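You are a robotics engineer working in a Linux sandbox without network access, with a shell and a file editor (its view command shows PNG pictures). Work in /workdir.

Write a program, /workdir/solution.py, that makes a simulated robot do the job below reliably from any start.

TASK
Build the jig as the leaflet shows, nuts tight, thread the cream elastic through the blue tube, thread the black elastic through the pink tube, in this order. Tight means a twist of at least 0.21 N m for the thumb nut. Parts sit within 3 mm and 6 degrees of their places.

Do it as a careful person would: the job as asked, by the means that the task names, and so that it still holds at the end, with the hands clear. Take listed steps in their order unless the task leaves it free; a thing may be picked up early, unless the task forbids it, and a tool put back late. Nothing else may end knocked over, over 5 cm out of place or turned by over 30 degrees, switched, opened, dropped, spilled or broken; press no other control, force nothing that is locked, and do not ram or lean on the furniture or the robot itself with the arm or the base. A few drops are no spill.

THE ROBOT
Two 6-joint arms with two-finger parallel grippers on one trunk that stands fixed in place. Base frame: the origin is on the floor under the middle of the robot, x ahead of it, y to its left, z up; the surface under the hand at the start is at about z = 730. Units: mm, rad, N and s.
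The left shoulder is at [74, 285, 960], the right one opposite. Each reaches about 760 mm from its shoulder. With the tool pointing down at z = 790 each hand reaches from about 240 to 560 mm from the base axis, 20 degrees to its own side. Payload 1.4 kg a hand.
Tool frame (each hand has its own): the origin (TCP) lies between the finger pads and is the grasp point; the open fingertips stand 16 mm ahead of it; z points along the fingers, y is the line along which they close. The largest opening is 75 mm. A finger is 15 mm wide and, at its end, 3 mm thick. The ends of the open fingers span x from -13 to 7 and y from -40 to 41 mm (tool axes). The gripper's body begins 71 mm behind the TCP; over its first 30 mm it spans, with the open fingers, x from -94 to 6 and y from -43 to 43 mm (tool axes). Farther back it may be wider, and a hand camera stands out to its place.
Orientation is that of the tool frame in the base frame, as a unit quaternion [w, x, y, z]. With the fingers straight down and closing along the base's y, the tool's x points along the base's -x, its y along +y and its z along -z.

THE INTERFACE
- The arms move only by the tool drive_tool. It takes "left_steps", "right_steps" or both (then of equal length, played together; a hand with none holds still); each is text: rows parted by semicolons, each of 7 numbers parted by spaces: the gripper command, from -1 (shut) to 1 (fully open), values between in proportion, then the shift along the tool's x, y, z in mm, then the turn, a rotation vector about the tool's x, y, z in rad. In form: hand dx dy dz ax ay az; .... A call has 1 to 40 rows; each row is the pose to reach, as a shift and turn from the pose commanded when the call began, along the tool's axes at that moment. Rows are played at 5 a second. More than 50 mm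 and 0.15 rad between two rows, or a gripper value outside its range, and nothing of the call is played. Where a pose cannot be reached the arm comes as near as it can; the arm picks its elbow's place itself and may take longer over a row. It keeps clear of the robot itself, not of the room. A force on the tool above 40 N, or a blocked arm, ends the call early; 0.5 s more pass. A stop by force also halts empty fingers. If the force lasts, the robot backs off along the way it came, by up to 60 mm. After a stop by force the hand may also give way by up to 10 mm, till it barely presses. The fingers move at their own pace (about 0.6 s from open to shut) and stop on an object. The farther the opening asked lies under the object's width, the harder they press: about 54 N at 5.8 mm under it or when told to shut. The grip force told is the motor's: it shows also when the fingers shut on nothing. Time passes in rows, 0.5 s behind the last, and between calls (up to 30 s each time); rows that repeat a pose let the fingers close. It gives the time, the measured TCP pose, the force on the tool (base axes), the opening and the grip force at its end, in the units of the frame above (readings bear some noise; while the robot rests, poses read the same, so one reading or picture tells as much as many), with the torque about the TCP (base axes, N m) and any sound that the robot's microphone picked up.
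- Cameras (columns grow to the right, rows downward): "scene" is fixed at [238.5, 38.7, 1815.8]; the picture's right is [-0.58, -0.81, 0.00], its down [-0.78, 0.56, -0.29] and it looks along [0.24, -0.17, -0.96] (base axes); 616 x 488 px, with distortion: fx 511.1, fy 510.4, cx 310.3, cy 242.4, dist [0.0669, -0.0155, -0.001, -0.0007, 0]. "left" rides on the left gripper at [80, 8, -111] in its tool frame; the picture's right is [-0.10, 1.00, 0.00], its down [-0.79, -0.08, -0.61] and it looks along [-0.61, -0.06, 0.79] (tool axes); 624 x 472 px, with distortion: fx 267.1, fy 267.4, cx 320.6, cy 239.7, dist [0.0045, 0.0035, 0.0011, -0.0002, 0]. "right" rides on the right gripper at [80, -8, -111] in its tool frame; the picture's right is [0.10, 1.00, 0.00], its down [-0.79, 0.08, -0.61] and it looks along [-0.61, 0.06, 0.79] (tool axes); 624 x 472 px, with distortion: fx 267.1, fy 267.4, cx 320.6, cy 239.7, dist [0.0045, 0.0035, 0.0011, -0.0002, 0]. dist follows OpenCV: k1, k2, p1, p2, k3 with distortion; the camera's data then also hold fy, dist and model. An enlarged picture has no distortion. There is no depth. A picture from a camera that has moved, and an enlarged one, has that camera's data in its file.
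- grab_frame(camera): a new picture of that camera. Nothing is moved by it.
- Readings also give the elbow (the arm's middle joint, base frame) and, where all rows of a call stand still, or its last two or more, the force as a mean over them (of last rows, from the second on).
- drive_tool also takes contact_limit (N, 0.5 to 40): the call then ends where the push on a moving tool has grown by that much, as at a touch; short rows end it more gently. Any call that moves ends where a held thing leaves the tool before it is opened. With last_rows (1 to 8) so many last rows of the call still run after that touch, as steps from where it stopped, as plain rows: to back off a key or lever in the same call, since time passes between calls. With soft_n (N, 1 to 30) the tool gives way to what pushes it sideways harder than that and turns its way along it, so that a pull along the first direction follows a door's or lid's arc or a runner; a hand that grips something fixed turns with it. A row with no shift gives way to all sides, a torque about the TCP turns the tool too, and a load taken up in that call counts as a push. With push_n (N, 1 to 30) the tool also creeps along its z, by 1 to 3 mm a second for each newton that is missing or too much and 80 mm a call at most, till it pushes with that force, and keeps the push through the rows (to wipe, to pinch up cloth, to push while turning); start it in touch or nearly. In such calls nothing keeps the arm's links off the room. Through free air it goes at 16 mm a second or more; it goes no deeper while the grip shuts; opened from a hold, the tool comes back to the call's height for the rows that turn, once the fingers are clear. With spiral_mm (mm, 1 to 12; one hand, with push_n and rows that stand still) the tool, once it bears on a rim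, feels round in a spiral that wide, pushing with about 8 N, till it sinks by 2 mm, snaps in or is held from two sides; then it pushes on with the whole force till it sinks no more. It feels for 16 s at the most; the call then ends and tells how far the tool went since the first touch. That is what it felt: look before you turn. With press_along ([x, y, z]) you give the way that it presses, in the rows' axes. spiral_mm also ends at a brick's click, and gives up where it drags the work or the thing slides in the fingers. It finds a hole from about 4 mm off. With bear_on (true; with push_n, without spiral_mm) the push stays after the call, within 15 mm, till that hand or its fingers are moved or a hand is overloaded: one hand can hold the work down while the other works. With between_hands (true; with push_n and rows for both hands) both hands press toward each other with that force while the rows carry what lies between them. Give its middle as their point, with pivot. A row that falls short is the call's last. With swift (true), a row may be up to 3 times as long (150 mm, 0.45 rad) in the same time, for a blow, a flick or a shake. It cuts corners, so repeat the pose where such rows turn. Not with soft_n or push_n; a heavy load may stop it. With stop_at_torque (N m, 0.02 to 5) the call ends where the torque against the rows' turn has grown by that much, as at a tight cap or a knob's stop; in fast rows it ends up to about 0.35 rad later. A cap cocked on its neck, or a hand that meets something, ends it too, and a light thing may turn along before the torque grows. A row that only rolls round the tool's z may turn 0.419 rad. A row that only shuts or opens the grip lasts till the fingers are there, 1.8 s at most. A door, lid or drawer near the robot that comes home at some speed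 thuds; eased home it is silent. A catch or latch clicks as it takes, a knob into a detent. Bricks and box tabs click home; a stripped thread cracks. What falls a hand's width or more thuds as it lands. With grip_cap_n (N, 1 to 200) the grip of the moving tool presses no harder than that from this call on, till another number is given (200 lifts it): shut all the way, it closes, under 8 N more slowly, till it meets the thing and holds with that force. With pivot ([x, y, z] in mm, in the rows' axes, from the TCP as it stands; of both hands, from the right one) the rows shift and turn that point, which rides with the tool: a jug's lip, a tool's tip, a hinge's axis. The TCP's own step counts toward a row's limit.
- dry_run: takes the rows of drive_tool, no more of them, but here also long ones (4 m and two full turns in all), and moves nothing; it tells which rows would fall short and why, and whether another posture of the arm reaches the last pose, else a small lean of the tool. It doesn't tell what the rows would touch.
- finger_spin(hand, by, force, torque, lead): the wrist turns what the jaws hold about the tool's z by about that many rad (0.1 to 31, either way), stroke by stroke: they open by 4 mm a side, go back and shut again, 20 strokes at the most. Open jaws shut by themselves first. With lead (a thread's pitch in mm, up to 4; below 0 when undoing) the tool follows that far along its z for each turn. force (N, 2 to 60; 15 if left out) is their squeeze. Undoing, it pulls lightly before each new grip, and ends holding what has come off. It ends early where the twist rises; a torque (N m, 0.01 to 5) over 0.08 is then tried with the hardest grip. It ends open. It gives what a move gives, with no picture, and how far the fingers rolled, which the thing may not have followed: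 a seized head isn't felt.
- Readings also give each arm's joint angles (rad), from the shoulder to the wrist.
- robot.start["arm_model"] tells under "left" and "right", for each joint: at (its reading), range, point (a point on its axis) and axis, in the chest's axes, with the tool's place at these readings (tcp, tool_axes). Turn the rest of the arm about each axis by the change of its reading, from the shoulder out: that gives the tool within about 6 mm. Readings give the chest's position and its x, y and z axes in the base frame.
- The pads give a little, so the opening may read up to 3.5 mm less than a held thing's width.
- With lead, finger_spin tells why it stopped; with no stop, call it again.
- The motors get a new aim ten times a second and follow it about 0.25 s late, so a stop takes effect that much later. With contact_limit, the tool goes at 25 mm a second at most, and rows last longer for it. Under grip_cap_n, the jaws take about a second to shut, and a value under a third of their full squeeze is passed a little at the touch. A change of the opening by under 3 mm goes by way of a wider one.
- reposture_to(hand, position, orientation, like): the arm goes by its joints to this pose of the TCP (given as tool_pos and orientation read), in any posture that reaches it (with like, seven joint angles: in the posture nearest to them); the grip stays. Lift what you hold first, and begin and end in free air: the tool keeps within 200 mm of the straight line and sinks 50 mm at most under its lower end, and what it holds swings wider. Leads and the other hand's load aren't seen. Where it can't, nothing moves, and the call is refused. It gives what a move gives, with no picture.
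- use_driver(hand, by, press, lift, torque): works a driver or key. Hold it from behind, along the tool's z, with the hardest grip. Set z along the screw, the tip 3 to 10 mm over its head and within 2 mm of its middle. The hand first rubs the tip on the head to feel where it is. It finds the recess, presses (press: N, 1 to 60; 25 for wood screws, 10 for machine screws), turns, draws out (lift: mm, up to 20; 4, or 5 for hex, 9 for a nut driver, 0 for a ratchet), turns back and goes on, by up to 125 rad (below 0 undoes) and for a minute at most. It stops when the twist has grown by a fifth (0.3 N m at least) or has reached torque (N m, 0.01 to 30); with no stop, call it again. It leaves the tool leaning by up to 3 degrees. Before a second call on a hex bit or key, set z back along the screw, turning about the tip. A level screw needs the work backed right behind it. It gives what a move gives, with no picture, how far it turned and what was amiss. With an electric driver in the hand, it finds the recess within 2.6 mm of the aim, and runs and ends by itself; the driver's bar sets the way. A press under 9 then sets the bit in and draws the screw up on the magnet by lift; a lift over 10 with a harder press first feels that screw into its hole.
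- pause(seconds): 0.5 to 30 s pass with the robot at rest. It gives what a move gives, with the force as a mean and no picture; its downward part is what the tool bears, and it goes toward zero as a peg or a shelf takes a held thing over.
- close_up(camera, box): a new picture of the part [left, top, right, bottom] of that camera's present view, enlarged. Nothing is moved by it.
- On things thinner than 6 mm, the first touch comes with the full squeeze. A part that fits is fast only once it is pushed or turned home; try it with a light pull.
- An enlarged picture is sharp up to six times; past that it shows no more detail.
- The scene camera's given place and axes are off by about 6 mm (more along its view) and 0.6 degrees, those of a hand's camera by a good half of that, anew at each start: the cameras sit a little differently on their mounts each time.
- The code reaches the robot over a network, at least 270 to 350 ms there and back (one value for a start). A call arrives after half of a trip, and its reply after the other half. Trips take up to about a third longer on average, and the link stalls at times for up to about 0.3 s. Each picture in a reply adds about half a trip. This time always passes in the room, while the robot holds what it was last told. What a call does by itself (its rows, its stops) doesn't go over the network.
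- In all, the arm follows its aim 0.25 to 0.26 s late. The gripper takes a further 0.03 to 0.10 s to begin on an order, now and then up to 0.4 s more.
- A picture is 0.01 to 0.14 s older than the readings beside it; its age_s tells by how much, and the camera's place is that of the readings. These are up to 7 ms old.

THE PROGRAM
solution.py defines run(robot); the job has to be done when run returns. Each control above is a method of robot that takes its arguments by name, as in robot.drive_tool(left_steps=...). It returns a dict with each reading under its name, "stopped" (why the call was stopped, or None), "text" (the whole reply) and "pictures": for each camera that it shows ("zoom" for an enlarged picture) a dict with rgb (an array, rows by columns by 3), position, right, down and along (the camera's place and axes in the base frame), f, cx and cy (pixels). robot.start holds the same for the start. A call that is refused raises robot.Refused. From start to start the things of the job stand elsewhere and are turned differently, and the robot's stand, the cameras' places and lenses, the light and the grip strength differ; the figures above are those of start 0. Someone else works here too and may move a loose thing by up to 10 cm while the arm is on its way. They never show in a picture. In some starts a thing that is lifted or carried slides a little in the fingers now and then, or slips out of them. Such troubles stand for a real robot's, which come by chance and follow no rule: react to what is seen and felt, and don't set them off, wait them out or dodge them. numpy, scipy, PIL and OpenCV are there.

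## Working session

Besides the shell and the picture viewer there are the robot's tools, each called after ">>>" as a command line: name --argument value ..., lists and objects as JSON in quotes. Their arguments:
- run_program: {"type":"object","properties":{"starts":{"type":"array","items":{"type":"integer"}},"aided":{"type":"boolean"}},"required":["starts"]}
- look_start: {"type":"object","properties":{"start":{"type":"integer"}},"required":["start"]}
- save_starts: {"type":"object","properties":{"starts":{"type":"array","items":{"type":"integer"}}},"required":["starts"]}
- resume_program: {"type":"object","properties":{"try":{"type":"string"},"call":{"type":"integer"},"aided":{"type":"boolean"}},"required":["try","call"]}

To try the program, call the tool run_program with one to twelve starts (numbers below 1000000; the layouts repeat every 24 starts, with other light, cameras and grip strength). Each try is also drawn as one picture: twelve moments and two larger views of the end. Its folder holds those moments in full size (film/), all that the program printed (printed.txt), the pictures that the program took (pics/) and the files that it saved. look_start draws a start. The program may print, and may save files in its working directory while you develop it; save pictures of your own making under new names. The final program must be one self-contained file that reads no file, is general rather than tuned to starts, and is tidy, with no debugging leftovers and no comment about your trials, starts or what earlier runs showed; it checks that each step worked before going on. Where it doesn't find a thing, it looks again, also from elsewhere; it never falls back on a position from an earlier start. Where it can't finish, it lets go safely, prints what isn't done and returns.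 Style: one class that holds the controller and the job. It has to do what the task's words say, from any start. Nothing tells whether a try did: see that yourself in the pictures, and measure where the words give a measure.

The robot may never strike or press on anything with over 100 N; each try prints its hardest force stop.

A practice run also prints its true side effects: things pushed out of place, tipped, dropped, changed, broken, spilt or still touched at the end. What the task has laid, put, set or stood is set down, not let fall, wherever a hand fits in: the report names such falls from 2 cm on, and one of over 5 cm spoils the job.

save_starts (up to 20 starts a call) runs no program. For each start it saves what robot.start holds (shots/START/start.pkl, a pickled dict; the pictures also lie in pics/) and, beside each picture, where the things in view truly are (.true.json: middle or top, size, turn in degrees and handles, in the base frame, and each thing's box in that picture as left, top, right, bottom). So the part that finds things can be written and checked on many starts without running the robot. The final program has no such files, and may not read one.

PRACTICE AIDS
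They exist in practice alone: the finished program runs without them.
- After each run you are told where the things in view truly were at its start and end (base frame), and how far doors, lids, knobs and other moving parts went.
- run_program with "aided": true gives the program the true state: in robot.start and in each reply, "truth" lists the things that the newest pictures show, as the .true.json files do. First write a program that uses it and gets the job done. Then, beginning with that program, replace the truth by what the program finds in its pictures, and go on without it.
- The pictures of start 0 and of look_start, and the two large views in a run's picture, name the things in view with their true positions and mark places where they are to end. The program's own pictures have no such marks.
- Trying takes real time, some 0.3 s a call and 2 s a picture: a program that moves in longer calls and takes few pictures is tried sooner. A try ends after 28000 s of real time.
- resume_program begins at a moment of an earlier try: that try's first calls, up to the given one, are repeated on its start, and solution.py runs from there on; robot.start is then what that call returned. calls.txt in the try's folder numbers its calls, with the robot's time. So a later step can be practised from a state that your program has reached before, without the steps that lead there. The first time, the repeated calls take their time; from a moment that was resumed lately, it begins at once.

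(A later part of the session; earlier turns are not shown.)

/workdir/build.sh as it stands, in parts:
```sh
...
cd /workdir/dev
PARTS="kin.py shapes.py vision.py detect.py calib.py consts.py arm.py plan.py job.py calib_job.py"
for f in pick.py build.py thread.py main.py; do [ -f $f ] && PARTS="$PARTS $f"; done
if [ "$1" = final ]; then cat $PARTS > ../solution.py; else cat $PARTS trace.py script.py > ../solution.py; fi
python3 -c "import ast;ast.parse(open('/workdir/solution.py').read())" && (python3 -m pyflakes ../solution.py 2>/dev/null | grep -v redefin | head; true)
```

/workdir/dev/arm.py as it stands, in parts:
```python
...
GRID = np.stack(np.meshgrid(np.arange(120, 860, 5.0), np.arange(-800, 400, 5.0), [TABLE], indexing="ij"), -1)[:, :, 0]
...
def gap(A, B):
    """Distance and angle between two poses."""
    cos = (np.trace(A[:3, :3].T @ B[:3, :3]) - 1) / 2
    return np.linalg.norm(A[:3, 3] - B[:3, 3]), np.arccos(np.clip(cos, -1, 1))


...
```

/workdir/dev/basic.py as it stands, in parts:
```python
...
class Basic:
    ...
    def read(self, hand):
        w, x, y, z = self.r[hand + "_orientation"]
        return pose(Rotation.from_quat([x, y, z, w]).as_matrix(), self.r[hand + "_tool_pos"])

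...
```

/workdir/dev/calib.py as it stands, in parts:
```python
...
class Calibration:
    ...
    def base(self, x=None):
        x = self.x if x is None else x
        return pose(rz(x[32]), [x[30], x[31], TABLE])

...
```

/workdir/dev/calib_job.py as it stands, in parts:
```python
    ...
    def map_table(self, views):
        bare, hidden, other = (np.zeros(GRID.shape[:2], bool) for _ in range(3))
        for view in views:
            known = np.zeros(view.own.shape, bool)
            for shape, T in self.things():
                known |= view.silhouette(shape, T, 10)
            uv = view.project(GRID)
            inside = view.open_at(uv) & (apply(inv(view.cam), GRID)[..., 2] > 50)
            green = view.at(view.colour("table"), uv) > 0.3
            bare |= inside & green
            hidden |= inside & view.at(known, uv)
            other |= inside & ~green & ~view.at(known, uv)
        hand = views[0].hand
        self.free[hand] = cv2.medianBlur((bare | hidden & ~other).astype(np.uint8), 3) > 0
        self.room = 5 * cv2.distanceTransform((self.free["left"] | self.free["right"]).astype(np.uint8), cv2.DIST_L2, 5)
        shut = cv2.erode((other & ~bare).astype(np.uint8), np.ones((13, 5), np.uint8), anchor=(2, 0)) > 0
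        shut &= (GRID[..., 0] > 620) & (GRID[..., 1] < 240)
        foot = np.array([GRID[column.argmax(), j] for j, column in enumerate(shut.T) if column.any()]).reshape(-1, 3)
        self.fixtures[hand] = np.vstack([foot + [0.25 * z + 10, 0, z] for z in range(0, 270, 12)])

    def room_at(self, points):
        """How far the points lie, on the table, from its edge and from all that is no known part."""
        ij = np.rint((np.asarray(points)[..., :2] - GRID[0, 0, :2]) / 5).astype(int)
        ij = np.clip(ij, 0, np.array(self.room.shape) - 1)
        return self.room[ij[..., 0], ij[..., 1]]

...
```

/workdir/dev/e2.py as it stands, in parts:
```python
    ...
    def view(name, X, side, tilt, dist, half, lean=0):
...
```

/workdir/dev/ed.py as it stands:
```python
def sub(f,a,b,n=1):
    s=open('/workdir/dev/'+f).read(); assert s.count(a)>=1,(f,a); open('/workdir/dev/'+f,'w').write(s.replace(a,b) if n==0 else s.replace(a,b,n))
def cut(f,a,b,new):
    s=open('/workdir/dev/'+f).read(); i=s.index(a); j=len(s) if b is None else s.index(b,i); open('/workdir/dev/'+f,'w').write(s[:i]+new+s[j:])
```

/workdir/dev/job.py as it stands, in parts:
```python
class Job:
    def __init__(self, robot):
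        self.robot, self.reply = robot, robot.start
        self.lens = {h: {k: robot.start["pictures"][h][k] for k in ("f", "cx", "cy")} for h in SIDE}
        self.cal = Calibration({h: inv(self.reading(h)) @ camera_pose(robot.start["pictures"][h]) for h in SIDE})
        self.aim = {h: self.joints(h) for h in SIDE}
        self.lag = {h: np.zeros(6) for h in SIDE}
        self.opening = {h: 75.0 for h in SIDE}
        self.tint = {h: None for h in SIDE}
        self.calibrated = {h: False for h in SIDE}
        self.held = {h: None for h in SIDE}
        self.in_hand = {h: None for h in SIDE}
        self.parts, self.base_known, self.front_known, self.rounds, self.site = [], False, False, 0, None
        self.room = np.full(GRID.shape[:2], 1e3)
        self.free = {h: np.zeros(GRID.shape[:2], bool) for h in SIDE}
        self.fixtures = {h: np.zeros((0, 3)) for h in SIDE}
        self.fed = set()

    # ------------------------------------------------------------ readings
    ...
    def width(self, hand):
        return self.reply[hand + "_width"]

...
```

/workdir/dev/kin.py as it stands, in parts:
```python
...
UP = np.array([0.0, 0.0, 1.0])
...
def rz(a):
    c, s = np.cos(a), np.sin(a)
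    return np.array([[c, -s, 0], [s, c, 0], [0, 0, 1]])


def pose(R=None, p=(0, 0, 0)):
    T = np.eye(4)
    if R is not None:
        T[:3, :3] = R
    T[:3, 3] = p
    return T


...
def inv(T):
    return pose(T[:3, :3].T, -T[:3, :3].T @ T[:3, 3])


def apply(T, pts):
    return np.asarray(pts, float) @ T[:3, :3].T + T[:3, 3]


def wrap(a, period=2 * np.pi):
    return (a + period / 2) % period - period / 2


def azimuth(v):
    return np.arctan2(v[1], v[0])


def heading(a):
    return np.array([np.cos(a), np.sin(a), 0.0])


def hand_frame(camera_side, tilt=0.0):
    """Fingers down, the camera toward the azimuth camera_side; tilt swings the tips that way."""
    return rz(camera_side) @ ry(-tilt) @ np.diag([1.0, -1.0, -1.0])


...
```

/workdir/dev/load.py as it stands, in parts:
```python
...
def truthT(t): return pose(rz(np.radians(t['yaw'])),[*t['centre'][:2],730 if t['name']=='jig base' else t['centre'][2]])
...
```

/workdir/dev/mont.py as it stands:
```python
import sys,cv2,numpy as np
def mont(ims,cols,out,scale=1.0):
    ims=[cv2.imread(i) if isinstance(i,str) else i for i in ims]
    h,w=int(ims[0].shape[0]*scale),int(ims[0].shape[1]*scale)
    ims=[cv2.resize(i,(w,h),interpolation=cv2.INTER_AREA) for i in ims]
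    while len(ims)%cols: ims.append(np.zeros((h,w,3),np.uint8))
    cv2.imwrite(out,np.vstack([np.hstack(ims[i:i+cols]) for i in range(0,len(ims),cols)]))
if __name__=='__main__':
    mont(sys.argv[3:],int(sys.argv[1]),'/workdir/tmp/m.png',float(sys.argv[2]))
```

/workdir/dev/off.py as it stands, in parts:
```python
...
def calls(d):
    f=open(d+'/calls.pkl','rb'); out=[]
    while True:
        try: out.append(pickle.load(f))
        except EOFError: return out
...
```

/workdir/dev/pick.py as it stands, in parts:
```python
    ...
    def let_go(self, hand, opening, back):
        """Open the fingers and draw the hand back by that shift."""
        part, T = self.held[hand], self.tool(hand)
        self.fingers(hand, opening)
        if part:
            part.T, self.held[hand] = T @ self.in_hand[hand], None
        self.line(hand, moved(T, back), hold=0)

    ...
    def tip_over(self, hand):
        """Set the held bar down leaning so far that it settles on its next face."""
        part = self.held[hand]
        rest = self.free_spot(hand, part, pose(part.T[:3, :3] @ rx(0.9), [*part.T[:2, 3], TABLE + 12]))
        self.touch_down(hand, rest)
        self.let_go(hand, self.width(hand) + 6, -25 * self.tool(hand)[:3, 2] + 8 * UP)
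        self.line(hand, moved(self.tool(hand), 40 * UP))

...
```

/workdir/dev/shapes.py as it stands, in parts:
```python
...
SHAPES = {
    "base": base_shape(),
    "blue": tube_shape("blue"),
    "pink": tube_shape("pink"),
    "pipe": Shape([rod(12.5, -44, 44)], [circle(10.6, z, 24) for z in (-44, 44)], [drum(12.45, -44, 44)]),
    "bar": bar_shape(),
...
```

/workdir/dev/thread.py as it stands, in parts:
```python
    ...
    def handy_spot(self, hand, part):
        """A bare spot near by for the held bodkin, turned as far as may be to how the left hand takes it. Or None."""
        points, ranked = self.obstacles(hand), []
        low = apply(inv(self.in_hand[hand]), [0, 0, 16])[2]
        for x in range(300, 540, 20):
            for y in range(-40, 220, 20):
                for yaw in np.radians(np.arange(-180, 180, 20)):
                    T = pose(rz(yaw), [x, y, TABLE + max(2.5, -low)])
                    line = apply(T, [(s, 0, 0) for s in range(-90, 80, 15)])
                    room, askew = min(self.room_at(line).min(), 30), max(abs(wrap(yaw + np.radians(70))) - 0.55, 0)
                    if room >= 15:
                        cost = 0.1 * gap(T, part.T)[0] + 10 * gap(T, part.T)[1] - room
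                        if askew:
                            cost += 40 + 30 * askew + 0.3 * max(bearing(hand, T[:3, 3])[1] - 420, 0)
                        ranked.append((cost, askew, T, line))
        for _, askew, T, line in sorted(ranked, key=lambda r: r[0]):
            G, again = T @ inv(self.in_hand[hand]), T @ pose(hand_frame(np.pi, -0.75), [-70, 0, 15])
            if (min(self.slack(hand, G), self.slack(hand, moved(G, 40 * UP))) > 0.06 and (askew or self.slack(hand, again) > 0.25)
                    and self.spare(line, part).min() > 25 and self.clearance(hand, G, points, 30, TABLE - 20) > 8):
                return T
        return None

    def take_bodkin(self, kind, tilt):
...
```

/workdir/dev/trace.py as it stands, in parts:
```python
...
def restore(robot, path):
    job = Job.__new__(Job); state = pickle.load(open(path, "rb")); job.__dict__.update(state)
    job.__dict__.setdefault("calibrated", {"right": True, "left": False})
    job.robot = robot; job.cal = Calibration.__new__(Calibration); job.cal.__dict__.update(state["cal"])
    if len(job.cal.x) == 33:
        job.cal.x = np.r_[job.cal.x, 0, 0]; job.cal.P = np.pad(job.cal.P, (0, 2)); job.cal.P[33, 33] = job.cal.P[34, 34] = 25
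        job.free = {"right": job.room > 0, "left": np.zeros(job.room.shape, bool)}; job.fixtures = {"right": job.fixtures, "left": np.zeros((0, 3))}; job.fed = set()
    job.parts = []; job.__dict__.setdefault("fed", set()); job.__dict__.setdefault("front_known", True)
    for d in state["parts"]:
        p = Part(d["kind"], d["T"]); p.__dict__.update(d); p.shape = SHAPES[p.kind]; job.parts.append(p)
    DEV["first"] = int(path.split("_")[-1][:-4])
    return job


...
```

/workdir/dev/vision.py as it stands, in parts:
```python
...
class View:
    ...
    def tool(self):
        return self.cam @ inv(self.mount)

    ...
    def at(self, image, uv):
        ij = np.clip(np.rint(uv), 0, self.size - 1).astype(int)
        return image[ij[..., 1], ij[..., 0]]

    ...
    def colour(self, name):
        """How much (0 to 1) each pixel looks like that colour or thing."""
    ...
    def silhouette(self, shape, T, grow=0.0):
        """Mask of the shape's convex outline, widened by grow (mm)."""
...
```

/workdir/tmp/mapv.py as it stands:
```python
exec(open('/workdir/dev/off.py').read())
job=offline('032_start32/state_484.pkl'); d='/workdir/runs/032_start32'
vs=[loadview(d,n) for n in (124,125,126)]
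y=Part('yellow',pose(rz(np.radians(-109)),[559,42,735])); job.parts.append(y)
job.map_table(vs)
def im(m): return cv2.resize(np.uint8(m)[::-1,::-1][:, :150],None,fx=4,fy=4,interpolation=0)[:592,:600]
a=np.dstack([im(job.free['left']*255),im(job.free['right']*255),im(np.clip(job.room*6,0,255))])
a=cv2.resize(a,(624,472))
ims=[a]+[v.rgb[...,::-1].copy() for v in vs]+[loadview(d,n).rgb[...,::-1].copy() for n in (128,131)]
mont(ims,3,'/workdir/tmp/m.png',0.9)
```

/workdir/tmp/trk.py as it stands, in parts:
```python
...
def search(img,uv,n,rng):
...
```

View /workdir/tmp/m.png

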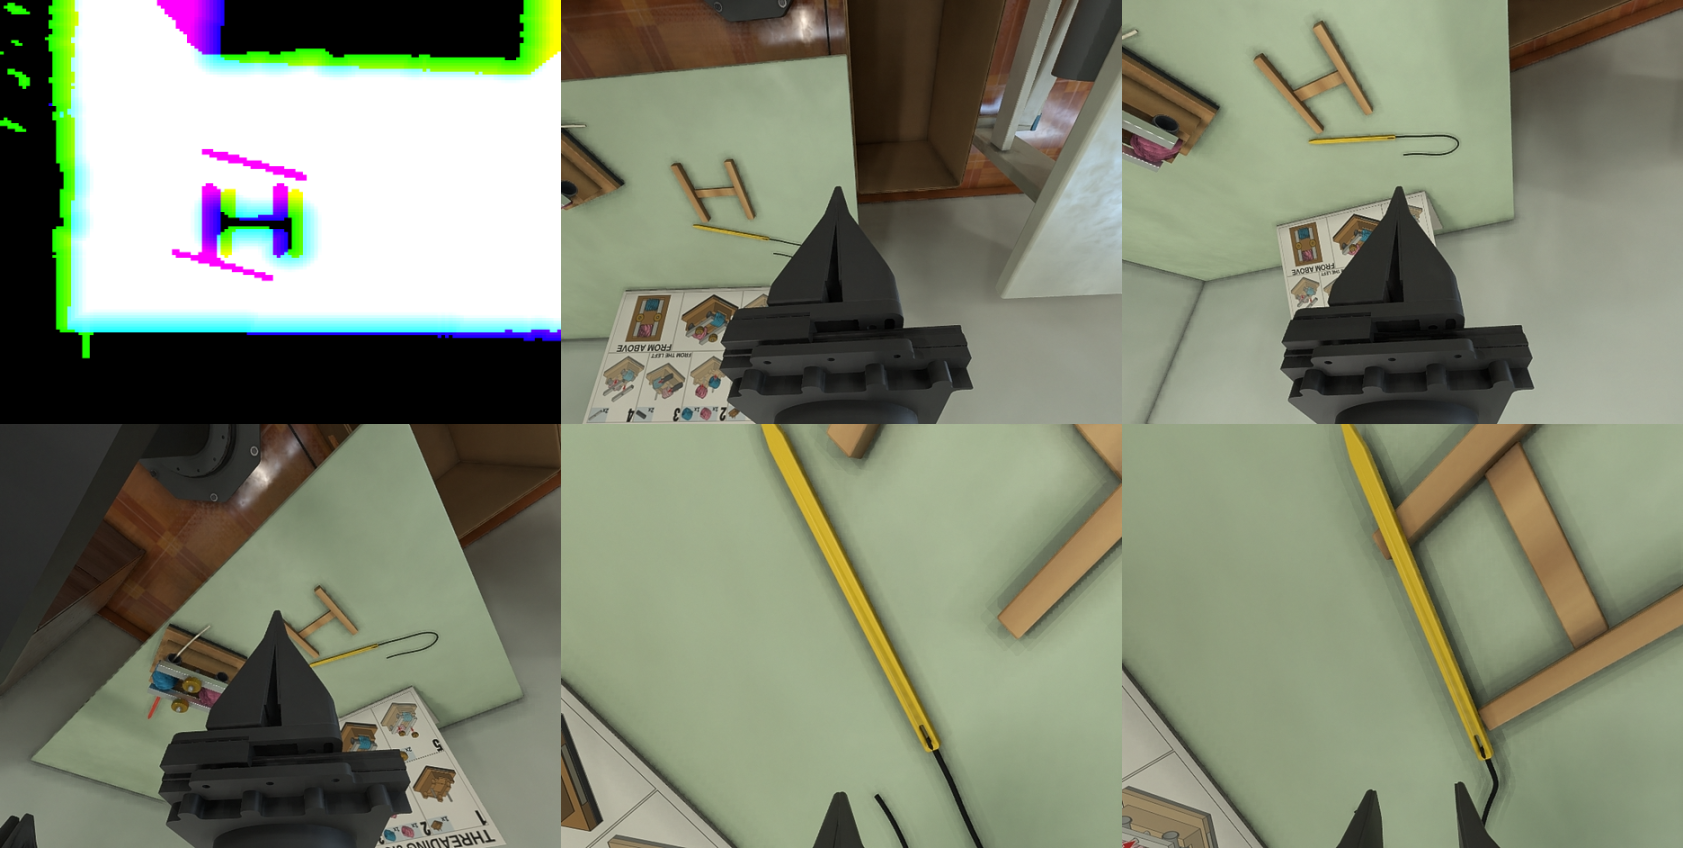

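```bash
cd /workdir/dev; python3 - <<'E'
from ed import *
sub('calib_job.py','''        bare, hidden, other = (np.zeros(GRID.shape[:2], bool) for _ in range(3))
''','''        bare, hidden, other, wood = (np.zeros(GRID.shape[:2], bool) for _ in range(4))
''')
sub('calib_job.py','''            other |= inside & ~green & ~view.at(known, uv)
        hand = views[0].hand
        self.free[hand] = cv2.medianBlur((bare | hidden & ~other).astype(np.uint8), 3) > 0
        self.room = 5 * cv2.distanceTransform((self.free["left"] | self.free["right"]).astype(np.uint8), cv2.DIST_L2, 5)
''','''            other |= inside & ~green & ~view.at(known, uv)
            wood |= inside & view.at((view.colour("wood") > 0.5) & ~view.silhouette(SHAPES["base"], self.cal.base(), 15), uv)
        hand = views[0].hand
        self.free[hand] = cv2.medianBlur((bare | hidden & ~other).astype(np.uint8), 3) > 0
        if hand == "left":
            self.rack = cv2.medianBlur(wood.astype(np.uint8), 3) > 0
        free = (self.free["left"] | self.free["right"]) & ~self.rack
        self.room = 5 * cv2.distanceTransform(free.astype(np.uint8), cv2.DIST_L2, 5)
''')
sub('job.py','''        self.fed = set()
''','''        self.rack = np.zeros(GRID.shape[:2], bool)
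        self.fed, self.laid = set(), []
''')
sub('thread.py','''                        cost = 0.1 * gap(T, part.T)[0] + 10 * gap(T, part.T)[1] - room
''','''                        cost = 0.1 * gap(T, part.T)[0] + 10 * gap(T, part.T)[1] - room
                        cost += 15 * sum(gap(T, earlier)[0] < 40 for earlier in self.laid)
''')
sub('thread.py','''TABLE - 20) > 8):
                return T
''','''TABLE - 20) > 8):
                self.laid.append(T)
                return T
''')
sub('trace.py','job.__dict__.setdefault("front_known", True)','job.__dict__.setdefault("front_known", True); job.__dict__.setdefault("laid", []); job.__dict__.setdefault("rack", np.zeros(GRID.shape[:2], bool))')
E
cd ..; cat >> tmp/mapv.py <<'E'
print(job.room_at([[520,100,0],[520,-10,0],[500,50,0],[560,50,0]]))
y.T=pose(rz(np.radians(-110)),[563,40,732.5]); G=pose(hand_frame(np.radians(-110+180+17),-0.85),[565,52,744.3]); job.held['left']=y; job.in_hand['left']=inv(G)@y.T
for i in range(4):
    t=time.time(); T=job.handy_spot('left',y); print(T[:3,3],np.degrees(azimuth(T[:3,0])),time.time()-t)
E
python3 tmp/mapv.py; for s in 26 33; do n=$(grep -n " flip right" runs/032_start$s/log.txt | head -1 | cut -d: -f1); sed -n "$((n-12)),$((n+14))p" runs/032_start$s/log.txt | cut -c1-200; echo; done; grep -n " flip\|tip_over" runs/032_start*/log.txt | cut -c1-140
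```

```text
[ 5.    5.   30.   52.98]
[380.  100.  732.5] -100.0 0.10599231719970703
[360.   40.  732.5] -100.0 0.1168825626373291
[360.    0.  732.5] -100.0 0.12913942337036133
[520.  160.  732.5] -59.99999999999999 0.13301706314086914
 140.9 #50     nut 0.72 turned over 0.25
 140.9 #50    sight -> True
 144.2 #51    travel right [368.3 -593.1 788.1|z -0.38 -0.66 -0.64] off [ 0.5  1.2 -1.2] 0.5deg F [-0.1  0.4  0.3] w 53.60 -> None cpu 0.1
 144.2 #51    sight right nut@364,-600 True
 144.2 #52     look right v16 zoom 3.3 cpu 0.1
 144.2 #52    sight -> True
 144.2 #52    close_on right nut@366,-598 [370.2 -591.3 748.3|z -0.38 -0.66 -0.64]
 148.6 #54     settle right [370.2 -591.3 748.3|z -0.38 -0.66 -0.64] off [-0.1  0.7 -1. ] 0.6deg F [ 0.3 -1.4  1. ] w 53.60 -> 1.16
 150.0 #55     fingers right 0 -> 29.20
 151.6 #56     line right [370.2 -591.3 778.3|z -0.38 -0.66 -0.64] off [-1.7 -0.2 -0.9] 0.4deg F [ 0.   0.1 -1.5] w 29.20 -> True
 151.6 #56    close_on -> True
 151.6 #56   pick -> True
 151.6 #56   flip right
 151.6 #56    free_spot right nut@366,-598 [366.4 -597.9 745.5|z -0.49 -0.86 0.13] ([-7.7 -0.0 6.4|z 0.77 0.00 -0.64],[-10.0 -0.0 -0.1|z 1.00 0.00 0.01],[-7.6 -0.0 -6.5|z 0.76 0.00 0.65])
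 151.6 #56    free_spot -> [330.0 -605.0 745.5|z -0.69 -0.71 0.13]
 151.6 #56    touch_down right [330.0 -605.0 745.5|z -0.69 -0.71 0.13] 2.00
 156.9 #57     travel right [324.7 -610.4 786.8|z 0.37 0.38 -0.85] off [-2.6 -1.9 -1.3] 1.0deg F [0.7 0.5 0.2] w 29.20 -> None cpu 0.4
 160.3 #59    fingers right 38 -> 37.90
 167.5 #61    fingers right 0 -> 0.00
 167.5 #61   !! flip the thumb nut slipped out of the fingers
Traceback (most recent call last):
  File "solution.py", line 2938, in spoil
    if ok: job.flip("right")
           ~~~~~~~~^^^^^^^^^
  File "solution.py", line 2819, in inner
    r = fn(self, *a, **k)
  File "solution.py", line 1805, in flip

 217.5 #83     nut 0.66 turned over 0.25
 217.5 #83    sight -> True
 221.3 #84    travel right [462.2 -385.7 788.1|z 0.38 0.66 -0.64] off [-1.4  1.7 -1.1] 0.6deg F [ 1.9 -1.1 -1.4] w 54.70 -> None cpu 0.1
 221.3 #84    sight right nut@466,-379 True
 221.3 #85     look right v21 zoom 3.0 cpu 0.1
 221.3 #85    sight -> True
 221.3 #85    close_on right nut@466,-382 [461.8 -388.2 747.9|z 0.38 0.66 -0.64]
 225.9 #87     settle right [461.8 -388.2 747.9|z 0.38 0.66 -0.64] off [ 0.5 -0.1  1.5] 0.3deg F [-0.3  0.6  0.6] w 54.70 -> 1.62
 227.3 #88     fingers right 0 -> 28.20
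 228.9 #89     line right [461.8 -388.2 777.9|z 0.38 0.66 -0.64] off [ 3.5 -1.   2.7] 0.4deg F [-0.2  1.1 -2.2] w 28.20 -> True
 228.9 #89    close_on -> True
 228.9 #89   pick -> True
 228.9 #89   flip right
 228.9 #89    free_spot right nut@466,-382 [465.6 -381.5 745.5|z 0.50 0.86 0.14] ([-7.6 0.0 6.4|z 0.76 -0.00 -0.64],[-10.0 0.0 0.0|z 1.00 -0.00 -0.00],[-7.7 0.0 -6.4|z 0.77 -0.00 0.64])
 228.9 #89    free_spot -> [480.0 -410.0 745.5|z -0.18 -0.97 0.14]
 228.9 #89    touch_down right [480.0 -410.0 745.5|z -0.18 -0.97 0.14] 2.00
 236.4 #90     travel right [478.2 -419.5 786.4|z 0.10 0.52 -0.85] off [1.9 0.8 2.5] 0.6deg F [-2.6  2.4  0.4] w 28.20 -> None cpu 0.5
 239.9 #92    fingers right 38 -> 38.10
 247.0 #94    fingers right 0 -> 28.10
 253.2 #95    let_go right 50 [ 0.  0. 60.]
 254.7 #96     fingers right 50 -> 50.00
 256.1 #97     line right [481.4 -420.2 815.2|z 0.11 0.51 -0.86] off [ 1.6 -0.3 -1.3] 0.6deg F [ 0.1 -0.4 -0.7] w 50.00 -> True
 256.1 #97   take bar
 256.1 #97    pick right bar@387,-422 True
 259.1 #98     travel right [386.6 -422.3 803.5|z 0.00 0.00 -1.00] off [-2.1  0.6 -0.1] 0.2deg F [ 2.  -0.7 -1.3] w 41.90 -> None cpu 0.1
 259.1 #98     sight right bar@387,-422 False
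 259.1 #99      look right v22 zoom 1.7 cpu 0.1

runs/032_start26/log.txt:113: 151.6 #56   flip right
runs/032_start26/log.txt:120: 167.5 #61   !! flip the thumb nut slipped out of the fingers
runs/032_start26/log.txt:127:  File "solution.py", line 1805, in flip
runs/032_start26/log.txt:151:    job.take("bar"); job.tip_over("right")
runs/032_start33/log.txt:187: 228.9 #89   flip right
runs/032_start33/log.txt:210: 266.9 #103   tip_over right
runs/032_start33/log.txt:626: 593.0 #268     tip_over right
runs/032_start33/log.txt:650: 617.0 #280     tip_over right
runs/032_start33/log.txt:674: 642.6 #293     tip_over right
runs/032_start33/log.txt:698: 668.9 #306     tip_over right
runs/032_start33/log.txt:722: 693.2 #318     tip_over right
runs/032_start33/log.txt:746: 720.2 #332     tip_over right
runs/032_start33/log.txt:770: 745.8 #345     tip_over right
runs/032_start33/log.txt:801: 770.1 #357     tip_over right
runs/032_start33/log.txt:825: 794.5 #369     tip_over right
runs/032_start33/log.txt:849: 820.1 #382     tip_over right
runs/032_start33/log.txt:873: 846.2 #395     tip_over right
runs/032_start33/log.txt:981: 914.4 #431     flip right
runs/032_start33/log.txt:989: 936.0 #437     !! flip the thumb nut slipped out of the fingers
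runs/032_start35/log.txt:90: 121.4 #46   tip_over right
```

```bash
cd /workdir; sed -n '210,232p;604,700p;873,900p;965,1015p' runs/032_start33/log.txt | grep -v "travel\|look right\|viewpoint\|sight right\|free_spot right\|settle" | cut -c1-150; sed -n '88,104p' runs/032_start35/log.txt | cut -c1-150
```

```text
 266.9 #103   tip_over right
 266.9 #103    free_spot -> [360.0 -440.0 742.0|z 0.68 -0.38 -0.62]
 266.9 #103    touch_down right [360.0 -440.0 742.0|z 0.68 -0.38 -0.62]
 277.5 #105    let_go right 21.30 [-16.9   9.7  23.7]
 278.9 #106     fingers right 21.30 -> 20.80
 280.2 #107     line right [334.7 -427.6 771.3|z 0.68 -0.39 -0.63] off [0.6 0.5 4. ] 1.1deg F [-0.1 -0.6 -2.7] w 20.80 -> True
 281.8 #108    line right [335.3 -427.1 815.3|z 0.69 -0.39 -0.61] off [ 1.5 -0.5  3.5] 0.6deg F [ 1.4 -0.3 -1.5] w 20.80 -> True
 281.8 #108   recount
 281.8 #108    overview
 281.8 #108     scan right -0.13 0
 294.8 #116     scan -> (v23,v24,v25,v26)
 294.8 #116     locate_base (v23,v24,v25,v26)
 294.8 #116      base_in v26 -> [-0.4  0.2 -0.6  0.   0.2 -0. ] fit(0.93 n363 c0.82 [429.0 -132.8 729.4|z -0.00 0.00 1.00]) cpu 0.1
 579.4 #259   free_hand left
 579.4 #259   fit_bar -34.50
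 579.4 #259    take bar
 579.4 #259     pick right bar@404,-531 True
 581.3 #261      sight -> False
 581.3 #261      search right bar@404,-531
 586.9 #265      sight -> True
 586.9 #265      close_on right bar@395,-548 [395.0 -548.2 749.2|z -0.00 -0.00 -1.00]
 591.3 #267       fingers right 0 -> 11.50
 593.0 #268       line right [395.0 -548.2 779.2|z -0.00 -0.00 -1.00] off [ 0.7  2.  -1.8] 0.6deg F [-0.1 -0.4 -2.1] w 11.50 -> True
 593.0 #268      close_on -> True
 593.0 #268     pick -> True
 593.0 #268     tip_over right
 593.0 #268      free_spot -> [390.0 -545.0 742.0|z 0.37 0.50 -0.78]
 593.0 #268      touch_down right [390.0 -545.0 742.0|z 0.37 0.50 -0.78]
 599.2 #270      let_go right 17.40 [11.5 15.8 23.6]
 600.6 #271       fingers right 17.40 -> 17.40
 601.9 #272       line right [409.6 -523.8 773.9|z -0.46 -0.63 -0.62] off [ 3.1 -2.5  0.1] 1.4deg F [-0.1  0.6 -0.6] w 17.40 -> True
 603.5 #273      line right [412.7 -526.3 813.9|z -0.45 -0.65 -0.62] off [0.6 0.8 3. ] 0.4deg F [-0.3 -0.4 -0.9] w 17.40 -> True
 603.5 #273     search right bar@392,-547
 607.0 #275     pick right bar@382,-562 True
 610.8 #277      sight -> True
 610.8 #277      close_on right bar@383,-560 [383.5 -559.8 748.9|z -0.00 0.00 -1.00]
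 615.4 #279       fingers right 0 -> 11.20
 617.0 #280       line right [383.5 -559.8 778.9|z -0.00 0.00 -1.00] off [-1.8  0.1 -3.2] 0.3deg F [-0.3 -0.2 -1.5] w 11.20 -> True
 617.0 #280      close_on -> True
 617.0 #280     pick -> True
 617.0 #280     tip_over right
 617.0 #280      free_spot -> [390.0 -560.0 742.0|z -0.39 -0.49 0.78]
 617.0 #280      touch_down right [390.0 -560.0 742.0|z -0.39 -0.49 0.78]
 622.6 #282      let_go right 17.20 [12.3 15.2 23.6]
 624.6 #283       fingers right 17.20 -> 17.30
 625.7 #284       line right [405.9 -536.1 775.1|z -0.49 -0.61 -0.62] off [ 6.4 -3.6  4.5] 1.7deg F [-2.7  1.4  1.1] w 17.40 -> True
 627.3 #285      line right [412.4 -539.8 819.6|z -0.47 -0.62 -0.62] off [-2.7  2.2 -0.8] 0.7deg F [ 2.6  0.5 -1.6] w 17.40 -> True
 627.3 #285     search right bar@388,-559
 631.0 #287     pick right bar@379,-567 True
 635.1 #289      sight -> True
 635.1 #289      close_on right bar@381,-567 [381.0 -566.9 748.4|z -0.00 -0.00 -1.00]
 641.0 #292       fingers right 0 -> 11.60
 642.6 #293       line right [381.0 -566.9 778.4|z -0.00 -0.00 -1.00] off [-0.8 -0.3 -1.2] 0.2deg F [-0.1 -0.3 -1.1] w 11.60 -> True
 642.6 #293      close_on -> True
 642.6 #293     pick -> True
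 642.6 #293     tip_over right
 642.6 #293      free_spot -> [375.0 -560.0 742.0|z 0.39 0.48 -0.79]
 642.6 #293      touch_down right [375.0 -560.0 742.0|z 0.39 0.48 -0.79]
 649.0 #295      let_go right 17.60 [12.5 15.  23.6]
 650.9 #296       fingers right 17.60 -> 17.50
 652.1 #297       line right [393.6 -539.1 773.2|z -0.50 -0.60 -0.62] off [ 4.3 -2.5  2.4] 1.4deg F [-1.   0.2 -1.3] w 17.50 -> True
 653.8 #298      line right [397.9 -541.6 815.6|z -0.49 -0.62 -0.62] off [-0.3  1.4  1.2] 0.5deg F [-0.3  0.  -0.5] w 17.50 -> True
 653.8 #298     search right bar@376,-561
 657.4 #300     pick right bar@365,-573 True
 661.4 #302      sight -> True
 661.4 #302      close_on right bar@366,-572 [366.4 -572.2 749.0|z 0.00 0.00 -1.00]
 667.3 #305       fingers right 0 -> 11.60
 668.9 #306       line right [366.4 -572.2 779.0|z 0.00 0.00 -1.00] off [-1.6 -0.4 -2.9] 0.8deg F [ 0.4 -0.4 -0.6] w 11.60 -> True
 668.9 #306      close_on -> True
 668.9 #306     pick -> True
 668.9 #306     tip_over right
 668.9 #306      free_spot -> [375.0 -575.0 742.0|z 0.41 0.47 -0.79]
 846.2 #395     tip_over right
 846.2 #395      free_spot -> [375.0 -575.0 742.0|z 0.41 0.46 -0.79]
 846.2 #395      touch_down right [375.0 -575.0 742.0|z 0.41 0.46 -0.79]
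 852.1 #397      let_go right 17.60 [13.  14.7 23.6]
 853.5 #398       fingers right 17.60 -> 17.50
 854.7 #399       line right [392.5 -554.4 773.5|z -0.52 -0.59 -0.62] off [-2.3 -1.8 -3.2] 1.0deg F [ 0.8  0.  -0.1] w 17.50 -> True
 856.3 #400      line right [390.2 -556.2 810.3|z -0.52 -0.60 -0.61] off [-0.2  0.8  1.9] 0.3deg F [-0.4 -0.1 -1.3] w 17.50 -> True
 856.3 #400     search right bar@373,-575
 860.0 #402     pick right bar@372,-575 True
 864.1 #404      sight -> True
 864.1 #404      close_on right bar@373,-574 [373.3 -574.4 749.1|z -0.00 -0.00 -1.00]
 868.8 #406       fingers right 0 -> 15.00
 870.4 #407       line right [373.3 -574.4 779.1|z -0.00 -0.00 -1.00] off [-0.1  0.8 -3.9] 0.6deg F [-0.3 -0.3 -1.7] w 15.00 -> True
 870.4 #407      close_on -> True
 870.4 #407     pick -> True
 870.4 #407    take -> bar@373,-574
 870.4 #407    set_on_stud right [-34.5 0.0 76.5|z 0.00 0.00 -1.00] 6
 870.4 #407     hover right [-34.5 0.0 124.0|z 0.00 0.00 -1.00] 0
 904.2 #426       nut 0.82 turned over 0.75
 904.2 #426      sight -> True
 907.8 #428      sight -> True
 907.8 #428      close_on right nut@482,-416 [478.2 -423.0 748.0|z 0.38 0.66 -0.64]
 912.7 #430       fingers right 0 -> 28.70
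 914.4 #431       line right [478.2 -423.0 778.0|z 0.38 0.66 -0.64] off [-0.6  1.  -1.2] 0.5deg F [-0.4  0.4 -1.5] w 28.70 -> True
 914.4 #431      close_on -> True
 914.4 #431     pick -> True
 914.4 #431     flip right
 914.4 #431      free_spot -> [465.0 -425.0 745.5|z 0.22 0.96 -0.14]
 914.4 #431      touch_down right [465.0 -425.0 745.5|z 0.22 0.96 -0.14] 2.00
 924.8 #434      fingers right 38 -> 37.90
 931.8 #436      fingers right 0 -> 28.20
 936.0 #437        TEXT drive_tool stopped in row 17 (right hand): the held thing left the tool; the commanded pose is now the measured one
 936.0 #437     !! flip the thumb nut slipped out of the fingers
 936.0 #437    !! take the thumb nut slipped out of the fingers
 936.0 #437   !! screw_nut the thumb nut slipped out of the fingers
the thumb nut slipped out of the fingers
 936.0 #437   free_hand right
 937.6 #438    line right [463.8 -430.7 810.4|z 0.02 0.12 -0.99] off [ 1.6 -1.6  7.1] 1.8deg F [-0.1  0.1 -1.2] w 0.10 -> True
 937.6 #438   free_hand left
 937.6 #438   screw_nut 34.50
 937.6 #438    fit_bar 34.50
 937.6 #438     confirm bar@426,-99 [34.5 0.0 76.5|z 0.00 0.00 -1.00]
 937.6 #438      expect bar@426,-99 [34.5 0.0 76.5|z 0.00 0.00 -1.00]
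 937.6 #438       inspect bar@426,-99 [34.5 0.0 76.5|z 0.00 0.00 -1.00]
 944.4 #440        base_in v93 0.05 -> [ 2.4  0.9 -0.6 -0.   0.2 -0.2] fit(0.82 n78 c0.18 [428.9 -130.6 729.5|z -0.00 0.00 1.00]) cpu 0.6
 944.4 #440        seen_at v93 [428.9 -130.7 729.4|z -0.00 0.00 1.00] bar@426,-99 [34.5 0.0 76.5|z 0.00 0.00 -1.00]
 944.4 #440         seen_at [np.float64(0.91), np.float64(0.21), np.float64(0.25), np.float64(0.49), np.float64(0.17), np.float64(0.29), np.float64(0.
 944.4 #440        seen_at -> [34.5 0.9 75.6|z 0.01 0.01 -1.00]
 944.4 #440       inspect -> [34.5 0.9 75.6|z 0.01 0.01 -1.00]
 944.4 #440      expect -> [34.5 0.9 75.6|z 0.01 0.01 -1.00]
 944.4 #440    CHECKPOINT fit_bar 440 MB 209
 944.4 #440    take nut
 944.4 #440     pick right nut@465,-427 True
 121.4 #46    pick -> True
 121.4 #46   take -> bar@371,-511
 121.4 #46   tip_over right
 121.4 #46    free_spot right bar@371,-511 [371.0 -511.0 742.0|z -0.67 -0.39 -0.63]
 121.4 #46    free_spot -> [360.0 -485.0 742.0|z -0.41 -0.66 -0.63]
 121.4 #46    touch_down right [360.0 -485.0 742.0|z -0.41 -0.66 -0.63]
 125.3 #47     travel right [364.9 -477.4 779.2|z -0.41 -0.67 -0.62] off [ 6.8  0.8 -0.2] 1.8deg F [-0.8 -0.6  0.7] w 15.20 -> None cpu 0.3
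 127.6 #48    let_go right 21.20 [10.4 16.6 23.6]
 129.0 #49     fingers right 21.20 -> 21.20
 130.3 #50     line right [374.2 -461.7 773.2|z -0.42 -0.66 -0.62] off [-2.2 -1.1 -0.8] 1.6deg F [ 0.9 -0.3 -0.8] w 21.20 -> True
 131.9 #51    line right [372.1 -462.8 812.3|z -0.42 -0.68 -0.61] off [-1.5  0.5  1.3] 0.4deg F [-1.2 -0.1 -0.9] w 21.20 -> True
 131.9 #51   pick right nut@481,-517 True
 131.9 #51    viewpoint right [ 481.2 -516.8  737.9] 210 1.57 0.85
 135.5 #52     travel right [484.2 -510.1 839.4|z 0.08 -0.41 -0.91] off [-4.7 -0.2 -4.1] 1.6deg F [ 2.3  0.  -0.4] w 54.20 -> None cpu 0.1
 135.5 #52    sight right nut@481,-517
 135.5 #53     look right v15 zoom 3.9 cpu 0.1
 135.5 #53     nut 0.03 turned over 0.22
```

```bash
cd /workdir/dev; python3 - <<'E'
from ed import *
sub('pick.py','''        self.let_go(hand, self.width(hand) + 6, -25 * self.tool(hand)[:3, 2] + 8 * UP)
''','''        self.let_go(hand, self.width(hand) + 6, -28 * heading(azimuth(self.tool(hand)[:3, 2])) + 2 * UP)
''')
E
cd ..; cat > dev/final.py <<'E'
"""final.py run: true errors of the parts at the end (aided runs), and the last torques felt"""
exec(open('/workdir/dev/load.py').read())
import re
for d in sorted(glob.glob('/workdir/runs/%s_*'%sys.argv[1])):
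    ns=sorted(int(f.split('/')[-1][:-4]) for f in glob.glob(d+'/views/*.pkl'))
    for n in ns[::-1]:
        t=pickle.load(open('%s/views/%d.pkl'%(d,n),'rb'))['truth'] or []
        names=[x['name'] for x in t]
        if 'jig base' in names and names.count('guide pipe')==2 and names.count('clamp bar')==2: break
    else: continue
    B=truthT([x for x in t if x['name']=='jig base'][0]); out=[]
    for x in t:
        if 'centre' not in x or 'yaw' not in x: continue
        p=apply(inv(B),np.array(x['centre'],float)); a=wrap(np.radians(x['yaw'])-azimuth(B[:3,0])+np.pi/4,np.pi/2)-np.pi/4
        a=(x['yaw']-np.degrees(azimuth(B[:3,0]))+45)%90-45
        k={'bunched blue tube':(0,-45,58),'bunched pink tube':(0,45,58),'guide pipe':(0,45*np.sign(p[1]),57.5),'clamp bar':(34.5*np.sign(p[0]),0,76),'thumb nut':(34.5*np.sign(p[0]),0,89.5)}.get(x['name'])
        if k: out.append('%s %.1f'%(x['name'].split()[-2 if 'tube' in x['name'] else -1],np.linalg.norm(p-k))+('/%.0f'%a if 'bar' in x['name'] else '(%.1f)'%p[0] if 'nut' not in x['name'] else ''))
    L=open(d+'/log.txt').read().split('\n'); felt=[]
    for i,l in enumerate(L):
        if 'stroke -> True' in l: felt.append(' '.join(x.split()[-1] for x in L[i-3:i]))
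    print(d[-7:],', '.join(out),'|',felt)
E
python3 dev/final.py 032; python3 dev/final.py 031; python3 - <<'E'
import pickle
print([x for x in pickle.load(open('/workdir/runs/032_start26/views/130.pkl','rb'))['truth']][:3])
E
```

```text
start24 blue 1.7(1.1), pipe 2.0(1.9), bar 1.5/0, pink 1.9(1.9), pipe 1.4(1.1), bar 1.5/-1, nut 1.2, nut 0.6 | ['0.38 0.44 0.44', '0.35 0.34 0.43']
start25 blue 1.1(1.1), pipe 0.5(0.1), bar 1.2/0, pink 2.1(1.8), pipe 1.3(0.8), bar 2.6/-1, nut 0.6, nut 1.2 | ['0.34 0.42 0.45', '0.35 0.40 0.43']
start26 blue 3.1(3.1), pipe 2.1(2.1), bar 1.5/1, pink 1.2(0.8), pipe 1.1(0.9), bar 1.2/1, nut 0.8, nut 0.6 | ['0.42 0.47 0.48', '0.34 0.44 0.50']
start27 blue 1.7(1.6), pipe 0.8(0.5), bar 1.0/0, pink 1.5(1.5), pipe 1.0(0.6), bar 1.0/0, nut 0.9, nut 1.0 | ['0.34 0.43 0.43', '0.34 0.43 0.47']
start28 blue 2.8(2.6), pipe 1.7(1.6), bar 1.3/0, pink 1.5(1.5), pipe 0.8(-0.5), bar 1.3/0, nut 0.6, nut 0.9 | ['0.35 0.43 0.48', '0.34 0.38 0.46']
start29 blue 1.5(1.2), pipe 1.0(0.8), bar 1.4/0, pink 2.3(2.0), pipe 0.8(0.5), bar 2.0/0, nut 0.6, nut 0.8 | ['0.42 0.45 0.48', '0.37 0.50 0.56']
start30 blue 1.5(1.0), pipe 1.2(1.0), bar 1.1/0, pink 2.3(2.1), pipe 1.3(1.1), bar 1.7/0, nut 0.8, nut 0.6 | ['0.35 0.41 0.40', '0.37 0.45 0.51']
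start31 blue 1.7(1.6), pipe 1.6(1.5), bar 1.3/0, pink 1.5(1.5), pipe 1.0(-0.6), bar 1.0/0, nut 0.6, nut 1.0 | ['0.38 0.37 0.44', '0.37 0.40 0.47']
start32 blue 1.6(1.6), pipe 0.7(0.3), bar 1.6/1, pink 1.4(1.3), pipe 1.7(1.6), bar 1.4/1, nut 0.7, nut 0.7 | ['0.35 0.39 0.44', '0.36 0.39 0.45']
start33 blue 1.1(1.1), pipe 1.1(0.9), bar 1.5/0, pink 1.9(1.9), pipe 1.2(1.1), bar 1.5/0, nut 0.8, nut 0.6 | ['0.34 0.37 0.39', '0.37 0.41 0.48']
start34 blue 1.1(1.1), pipe 1.2(1.1), bar 1.1/0, pink 2.2(1.9), pipe 1.1(0.9), bar 1.2/-1, nut 0.6, nut 1.2 | ['0.35 0.42 0.36', '0.35 0.45 0.50']
start35 blue 2.0(-1.7), pipe 0.6(-0.3), bar 1.7/1, pink 1.7(1.7), pipe 0.6(0.3), bar 1.1/1, nut 0.9, nut 0.7 | ['0.35 0.41 0.43', '0.35 0.38 0.44']
_start0 blue 1.7(-1.7), pipe 1.8(1.7), bar 1.1/0, pink 0.4(-0.3), pipe 1.4(1.3), bar 1.2/-0, nut 0.8, nut 1.0 | ['0.34 0.38 0.44', '0.44 0.47 0.49']
_start1 blue 2.3(-2.1), pipe 1.0(0.9), bar 2.0/0, pink 2.1(-1.9), pipe 0.5(0.1), bar 1.8/1, nut 1.0, nut 0.9 | ['0.35 0.35 0.41', '0.35 0.45 0.48']
start10 blue 2.1(1.8), pipe 1.0(0.9), bar 1.2/0, pink 2.1(2.1), pipe 1.2(1.1), bar 1.2/0, nut 0.8, nut 0.9 | ['0.36 0.39 0.40', '0.40 0.46 0.50']
start11 blue 1.3(0.6), pipe 1.6(1.5), bar 1.3/0, pink 2.5(2.5), pipe 1.7(1.6), bar 1.0/0, nut 0.6, nut 1.2 | ['0.43 0.46 0.51', '0.37 0.44 0.43']
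start26 blue 267.9(-81.3), pipe 249.5(-244.9), bar 340.0/-2, pink 236.7(-52.0), pipe 246.9(-149.7), bar 186.6/26, nut 242.5, nut 486.0 | []
start28 blue 269.3(223.2), pipe 182.9(182.3), bar 268.2/4, pink 471.2(454.2), pipe 249.9(159.7), bar 217.7/15, nut 208.6, nut 199.7 | []
_start3 blue 3.2(3.0), pipe 2.2(2.1), bar 2.2/1, pink 2.1(2.1), pipe 3.0(3.0), bar 1.1/1, nut 0.8, nut 0.8 | ['0.41 0.39 0.42', '0.35 0.38 0.43']
start33 blue 213.3(-210.4), pipe 118.7(-113.7), bar 270.4/11, pink 138.5(-24.8), pipe 116.1(-96.3), bar 307.6/16, nut 123.6, nut 170.5 | []
_start5 blue 0.6(0.2), pipe 1.8(1.5), bar 2.0/0, pink 1.7(1.7), pipe 1.5(1.4), bar 2.2/1, nut 0.6, nut 0.6 | ['0.37 0.39 0.48', '0.37 0.43 0.52']
_start6 blue 2.1(2.1), pipe 1.2(1.1), bar 1.6/0, pink 2.2(1.9), pipe 1.1(0.9), bar 2.0/0, nut 0.8, nut 0.6 | ['0.36 0.43 0.46', '0.37 0.42 0.50']
_start7 blue 3.0(2.7), pipe 2.6(2.6), bar 1.6/1, pink 1.8(1.5), pipe 1.6(1.5), bar 1.3/1, nut 1.2, nut 0.6 | ['0.38 0.44 0.46', '0.38 0.38 0.46']
_start8 blue 2.6(2.4), pipe 1.8(1.7), bar 1.9/0, pink 0.8(0.8), pipe 1.5(1.4), bar 2.2/0, nut 0.6, nut 0.8 | ['0.36 0.45 0.52', '0.34 0.39 0.46']
[{'name': 'jig base', 'centre': [451.0, -158.0, 782.0], 'size': [130.0, 160.0, 104.0], 'yaw': 95.0, 'tilt': 0, 'foot_top_z': [730.0, 834.0]}, {'name': 'bunched blue tube', 'centre': [496.0, -151.0, 788.0], 'size': [45.0, 45.0, 48.0], 'yaw': -175.0, 'tilt': 90, 'foot_top_z': [758.0, 817.0]}, {'name': 'guide pipe', 'centre': [496.0, -152.0, 787.0], 'size': [25.0, 25.0, 88.0], 'yaw': 6.0, 'tilt': 90, 'foot_top_z': [773.0, 802.0]}]
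```

```bash
cd /workdir; python3 - <<'E'
import glob,re,numpy as np
free=[];px=[];seqs=[]
for f in sorted(glob.glob('/workdir/runs/03[12]_*/log.txt')):
    L=open(f).read().split('\n'); cur=[]; strokes=[]
    for i,l in enumerate(L):
        if re.search(r' stroke right',l): cur=[]
        m=re.search(r' felt (\S+) (\S+) (\S+)',l)
        if m: cur.append(float(m[3]))
        if ' stroke -> ' in l: strokes.append((cur,'True' in l))
        if 'push_pipe' in l:
            e=[x for x in L[i:i+30] if 'expect -> ' in x]
            if e: px.append(float(re.search(r'\[(\S+)',e[0])[1]))
    for k,(c,t) in enumerate(strokes):
        if t: seqs.append(c)
        elif not strokes[min(k+1,len(strokes)-1)][1]: free+=c
print(len(free),np.percentile(free,[0,5,50,95,99,100])); print(np.sort(px),np.mean(px))
for s in seqs[:16]: print(s[-12:])
E
```

```text
Traceback (most recent call last):
  File "<stdin>", line 16, in <module>
IndexError: index -1 is out of bounds for axis 0 with size 0
```

```bash
cd /workdir; python3 - <<'E'
import glob,re,numpy as np
px=[];seqs=[]
for f in sorted(glob.glob('/workdir/runs/03[12]_*/log.txt')):
    L=open(f).read().split('\n'); cur=[]
    for i,l in enumerate(L):
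        if re.search(r' stroke right',l): cur=[]
        m=re.search(r' felt (\S+) (\S+) (\S+)',l)
        if m: cur.append(float(m[3]))
        if ' stroke -> True' in l: seqs.append(cur)
        if 'push_pipe' in l:
            e=[x for x in L[i:i+30] if 'expect -> ' in x]
            if e: px.append(float(re.search(r'\[(\S+)',e[0])[1]))
print(np.sort(px),np.mean(px))
print(' | '.join(' '.join('%.2f'%x for x in s[-8:]) for s in seqs[:24]))
exec(open('/workdir/dev/off.py').read())
M=[]
for d in sorted(glob.glob('/workdir/runs/032_*')):
    for n,kw,r,st in calls(d):
        if st==['stroke'] and 'stop_at_torque' in kw and not r['stopped']: M.append(r['right_moment'][2])
print(len(M),np.percentile(M,[0,1,5,50,95,99,100]))
E
```

```text
[-0.7 -0.5 -0.3  0.2  0.2  0.6  0.7  0.7  0.8  0.8  0.8  0.9  0.9  0.9
  0.9  0.9  0.9  0.9  1.   1.   1.   1.   1.   1.   1.   1.   1.1  1.1
  1.1  1.1  1.1  1.1  1.2  1.2  1.3  1.3  1.3  1.4  1.4  1.4  1.5  1.6] 0.8999999999999999
0.16 0.34 0.38 0.44 | 0.20 0.33 0.44 0.47 0.49 | 0.23 0.35 0.35 0.41 | 0.14 0.35 0.45 0.48 | 0.27 0.36 0.39 0.40 | 0.23 0.34 0.36 0.32 0.40 0.46 0.50 | 0.16 0.33 0.43 0.46 0.51 | 0.19 0.28 0.37 0.44 0.43 | 0.16 0.26 0.41 0.39 0.42 | 0.13 0.25 0.33 0.35 0.38 0.43 | 0.24 0.30 0.37 0.39 0.48 | 0.23 0.27 0.37 0.43 0.52 | 0.22 0.31 0.36 0.43 0.46 | 0.26 0.33 0.37 0.42 0.50 | 0.26 0.29 0.32 0.38 0.44 0.46 | 0.23 0.38 0.38 0.46 | 0.20 0.33 0.36 0.45 0.52 | 0.18 0.34 0.39 0.46 | 0.17 0.31 0.38 0.44 0.44 | 0.20 0.35 0.34 0.43 | 0.21 0.29 0.34 0.42 0.45 | 0.19 0.31 0.35 0.40 0.43 | 0.21 0.33 0.42 0.47 0.48 | 0.13 0.33 0.34 0.44 0.50
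264 [0.   0.   0.02 0.05 0.08 0.1  0.12]
```

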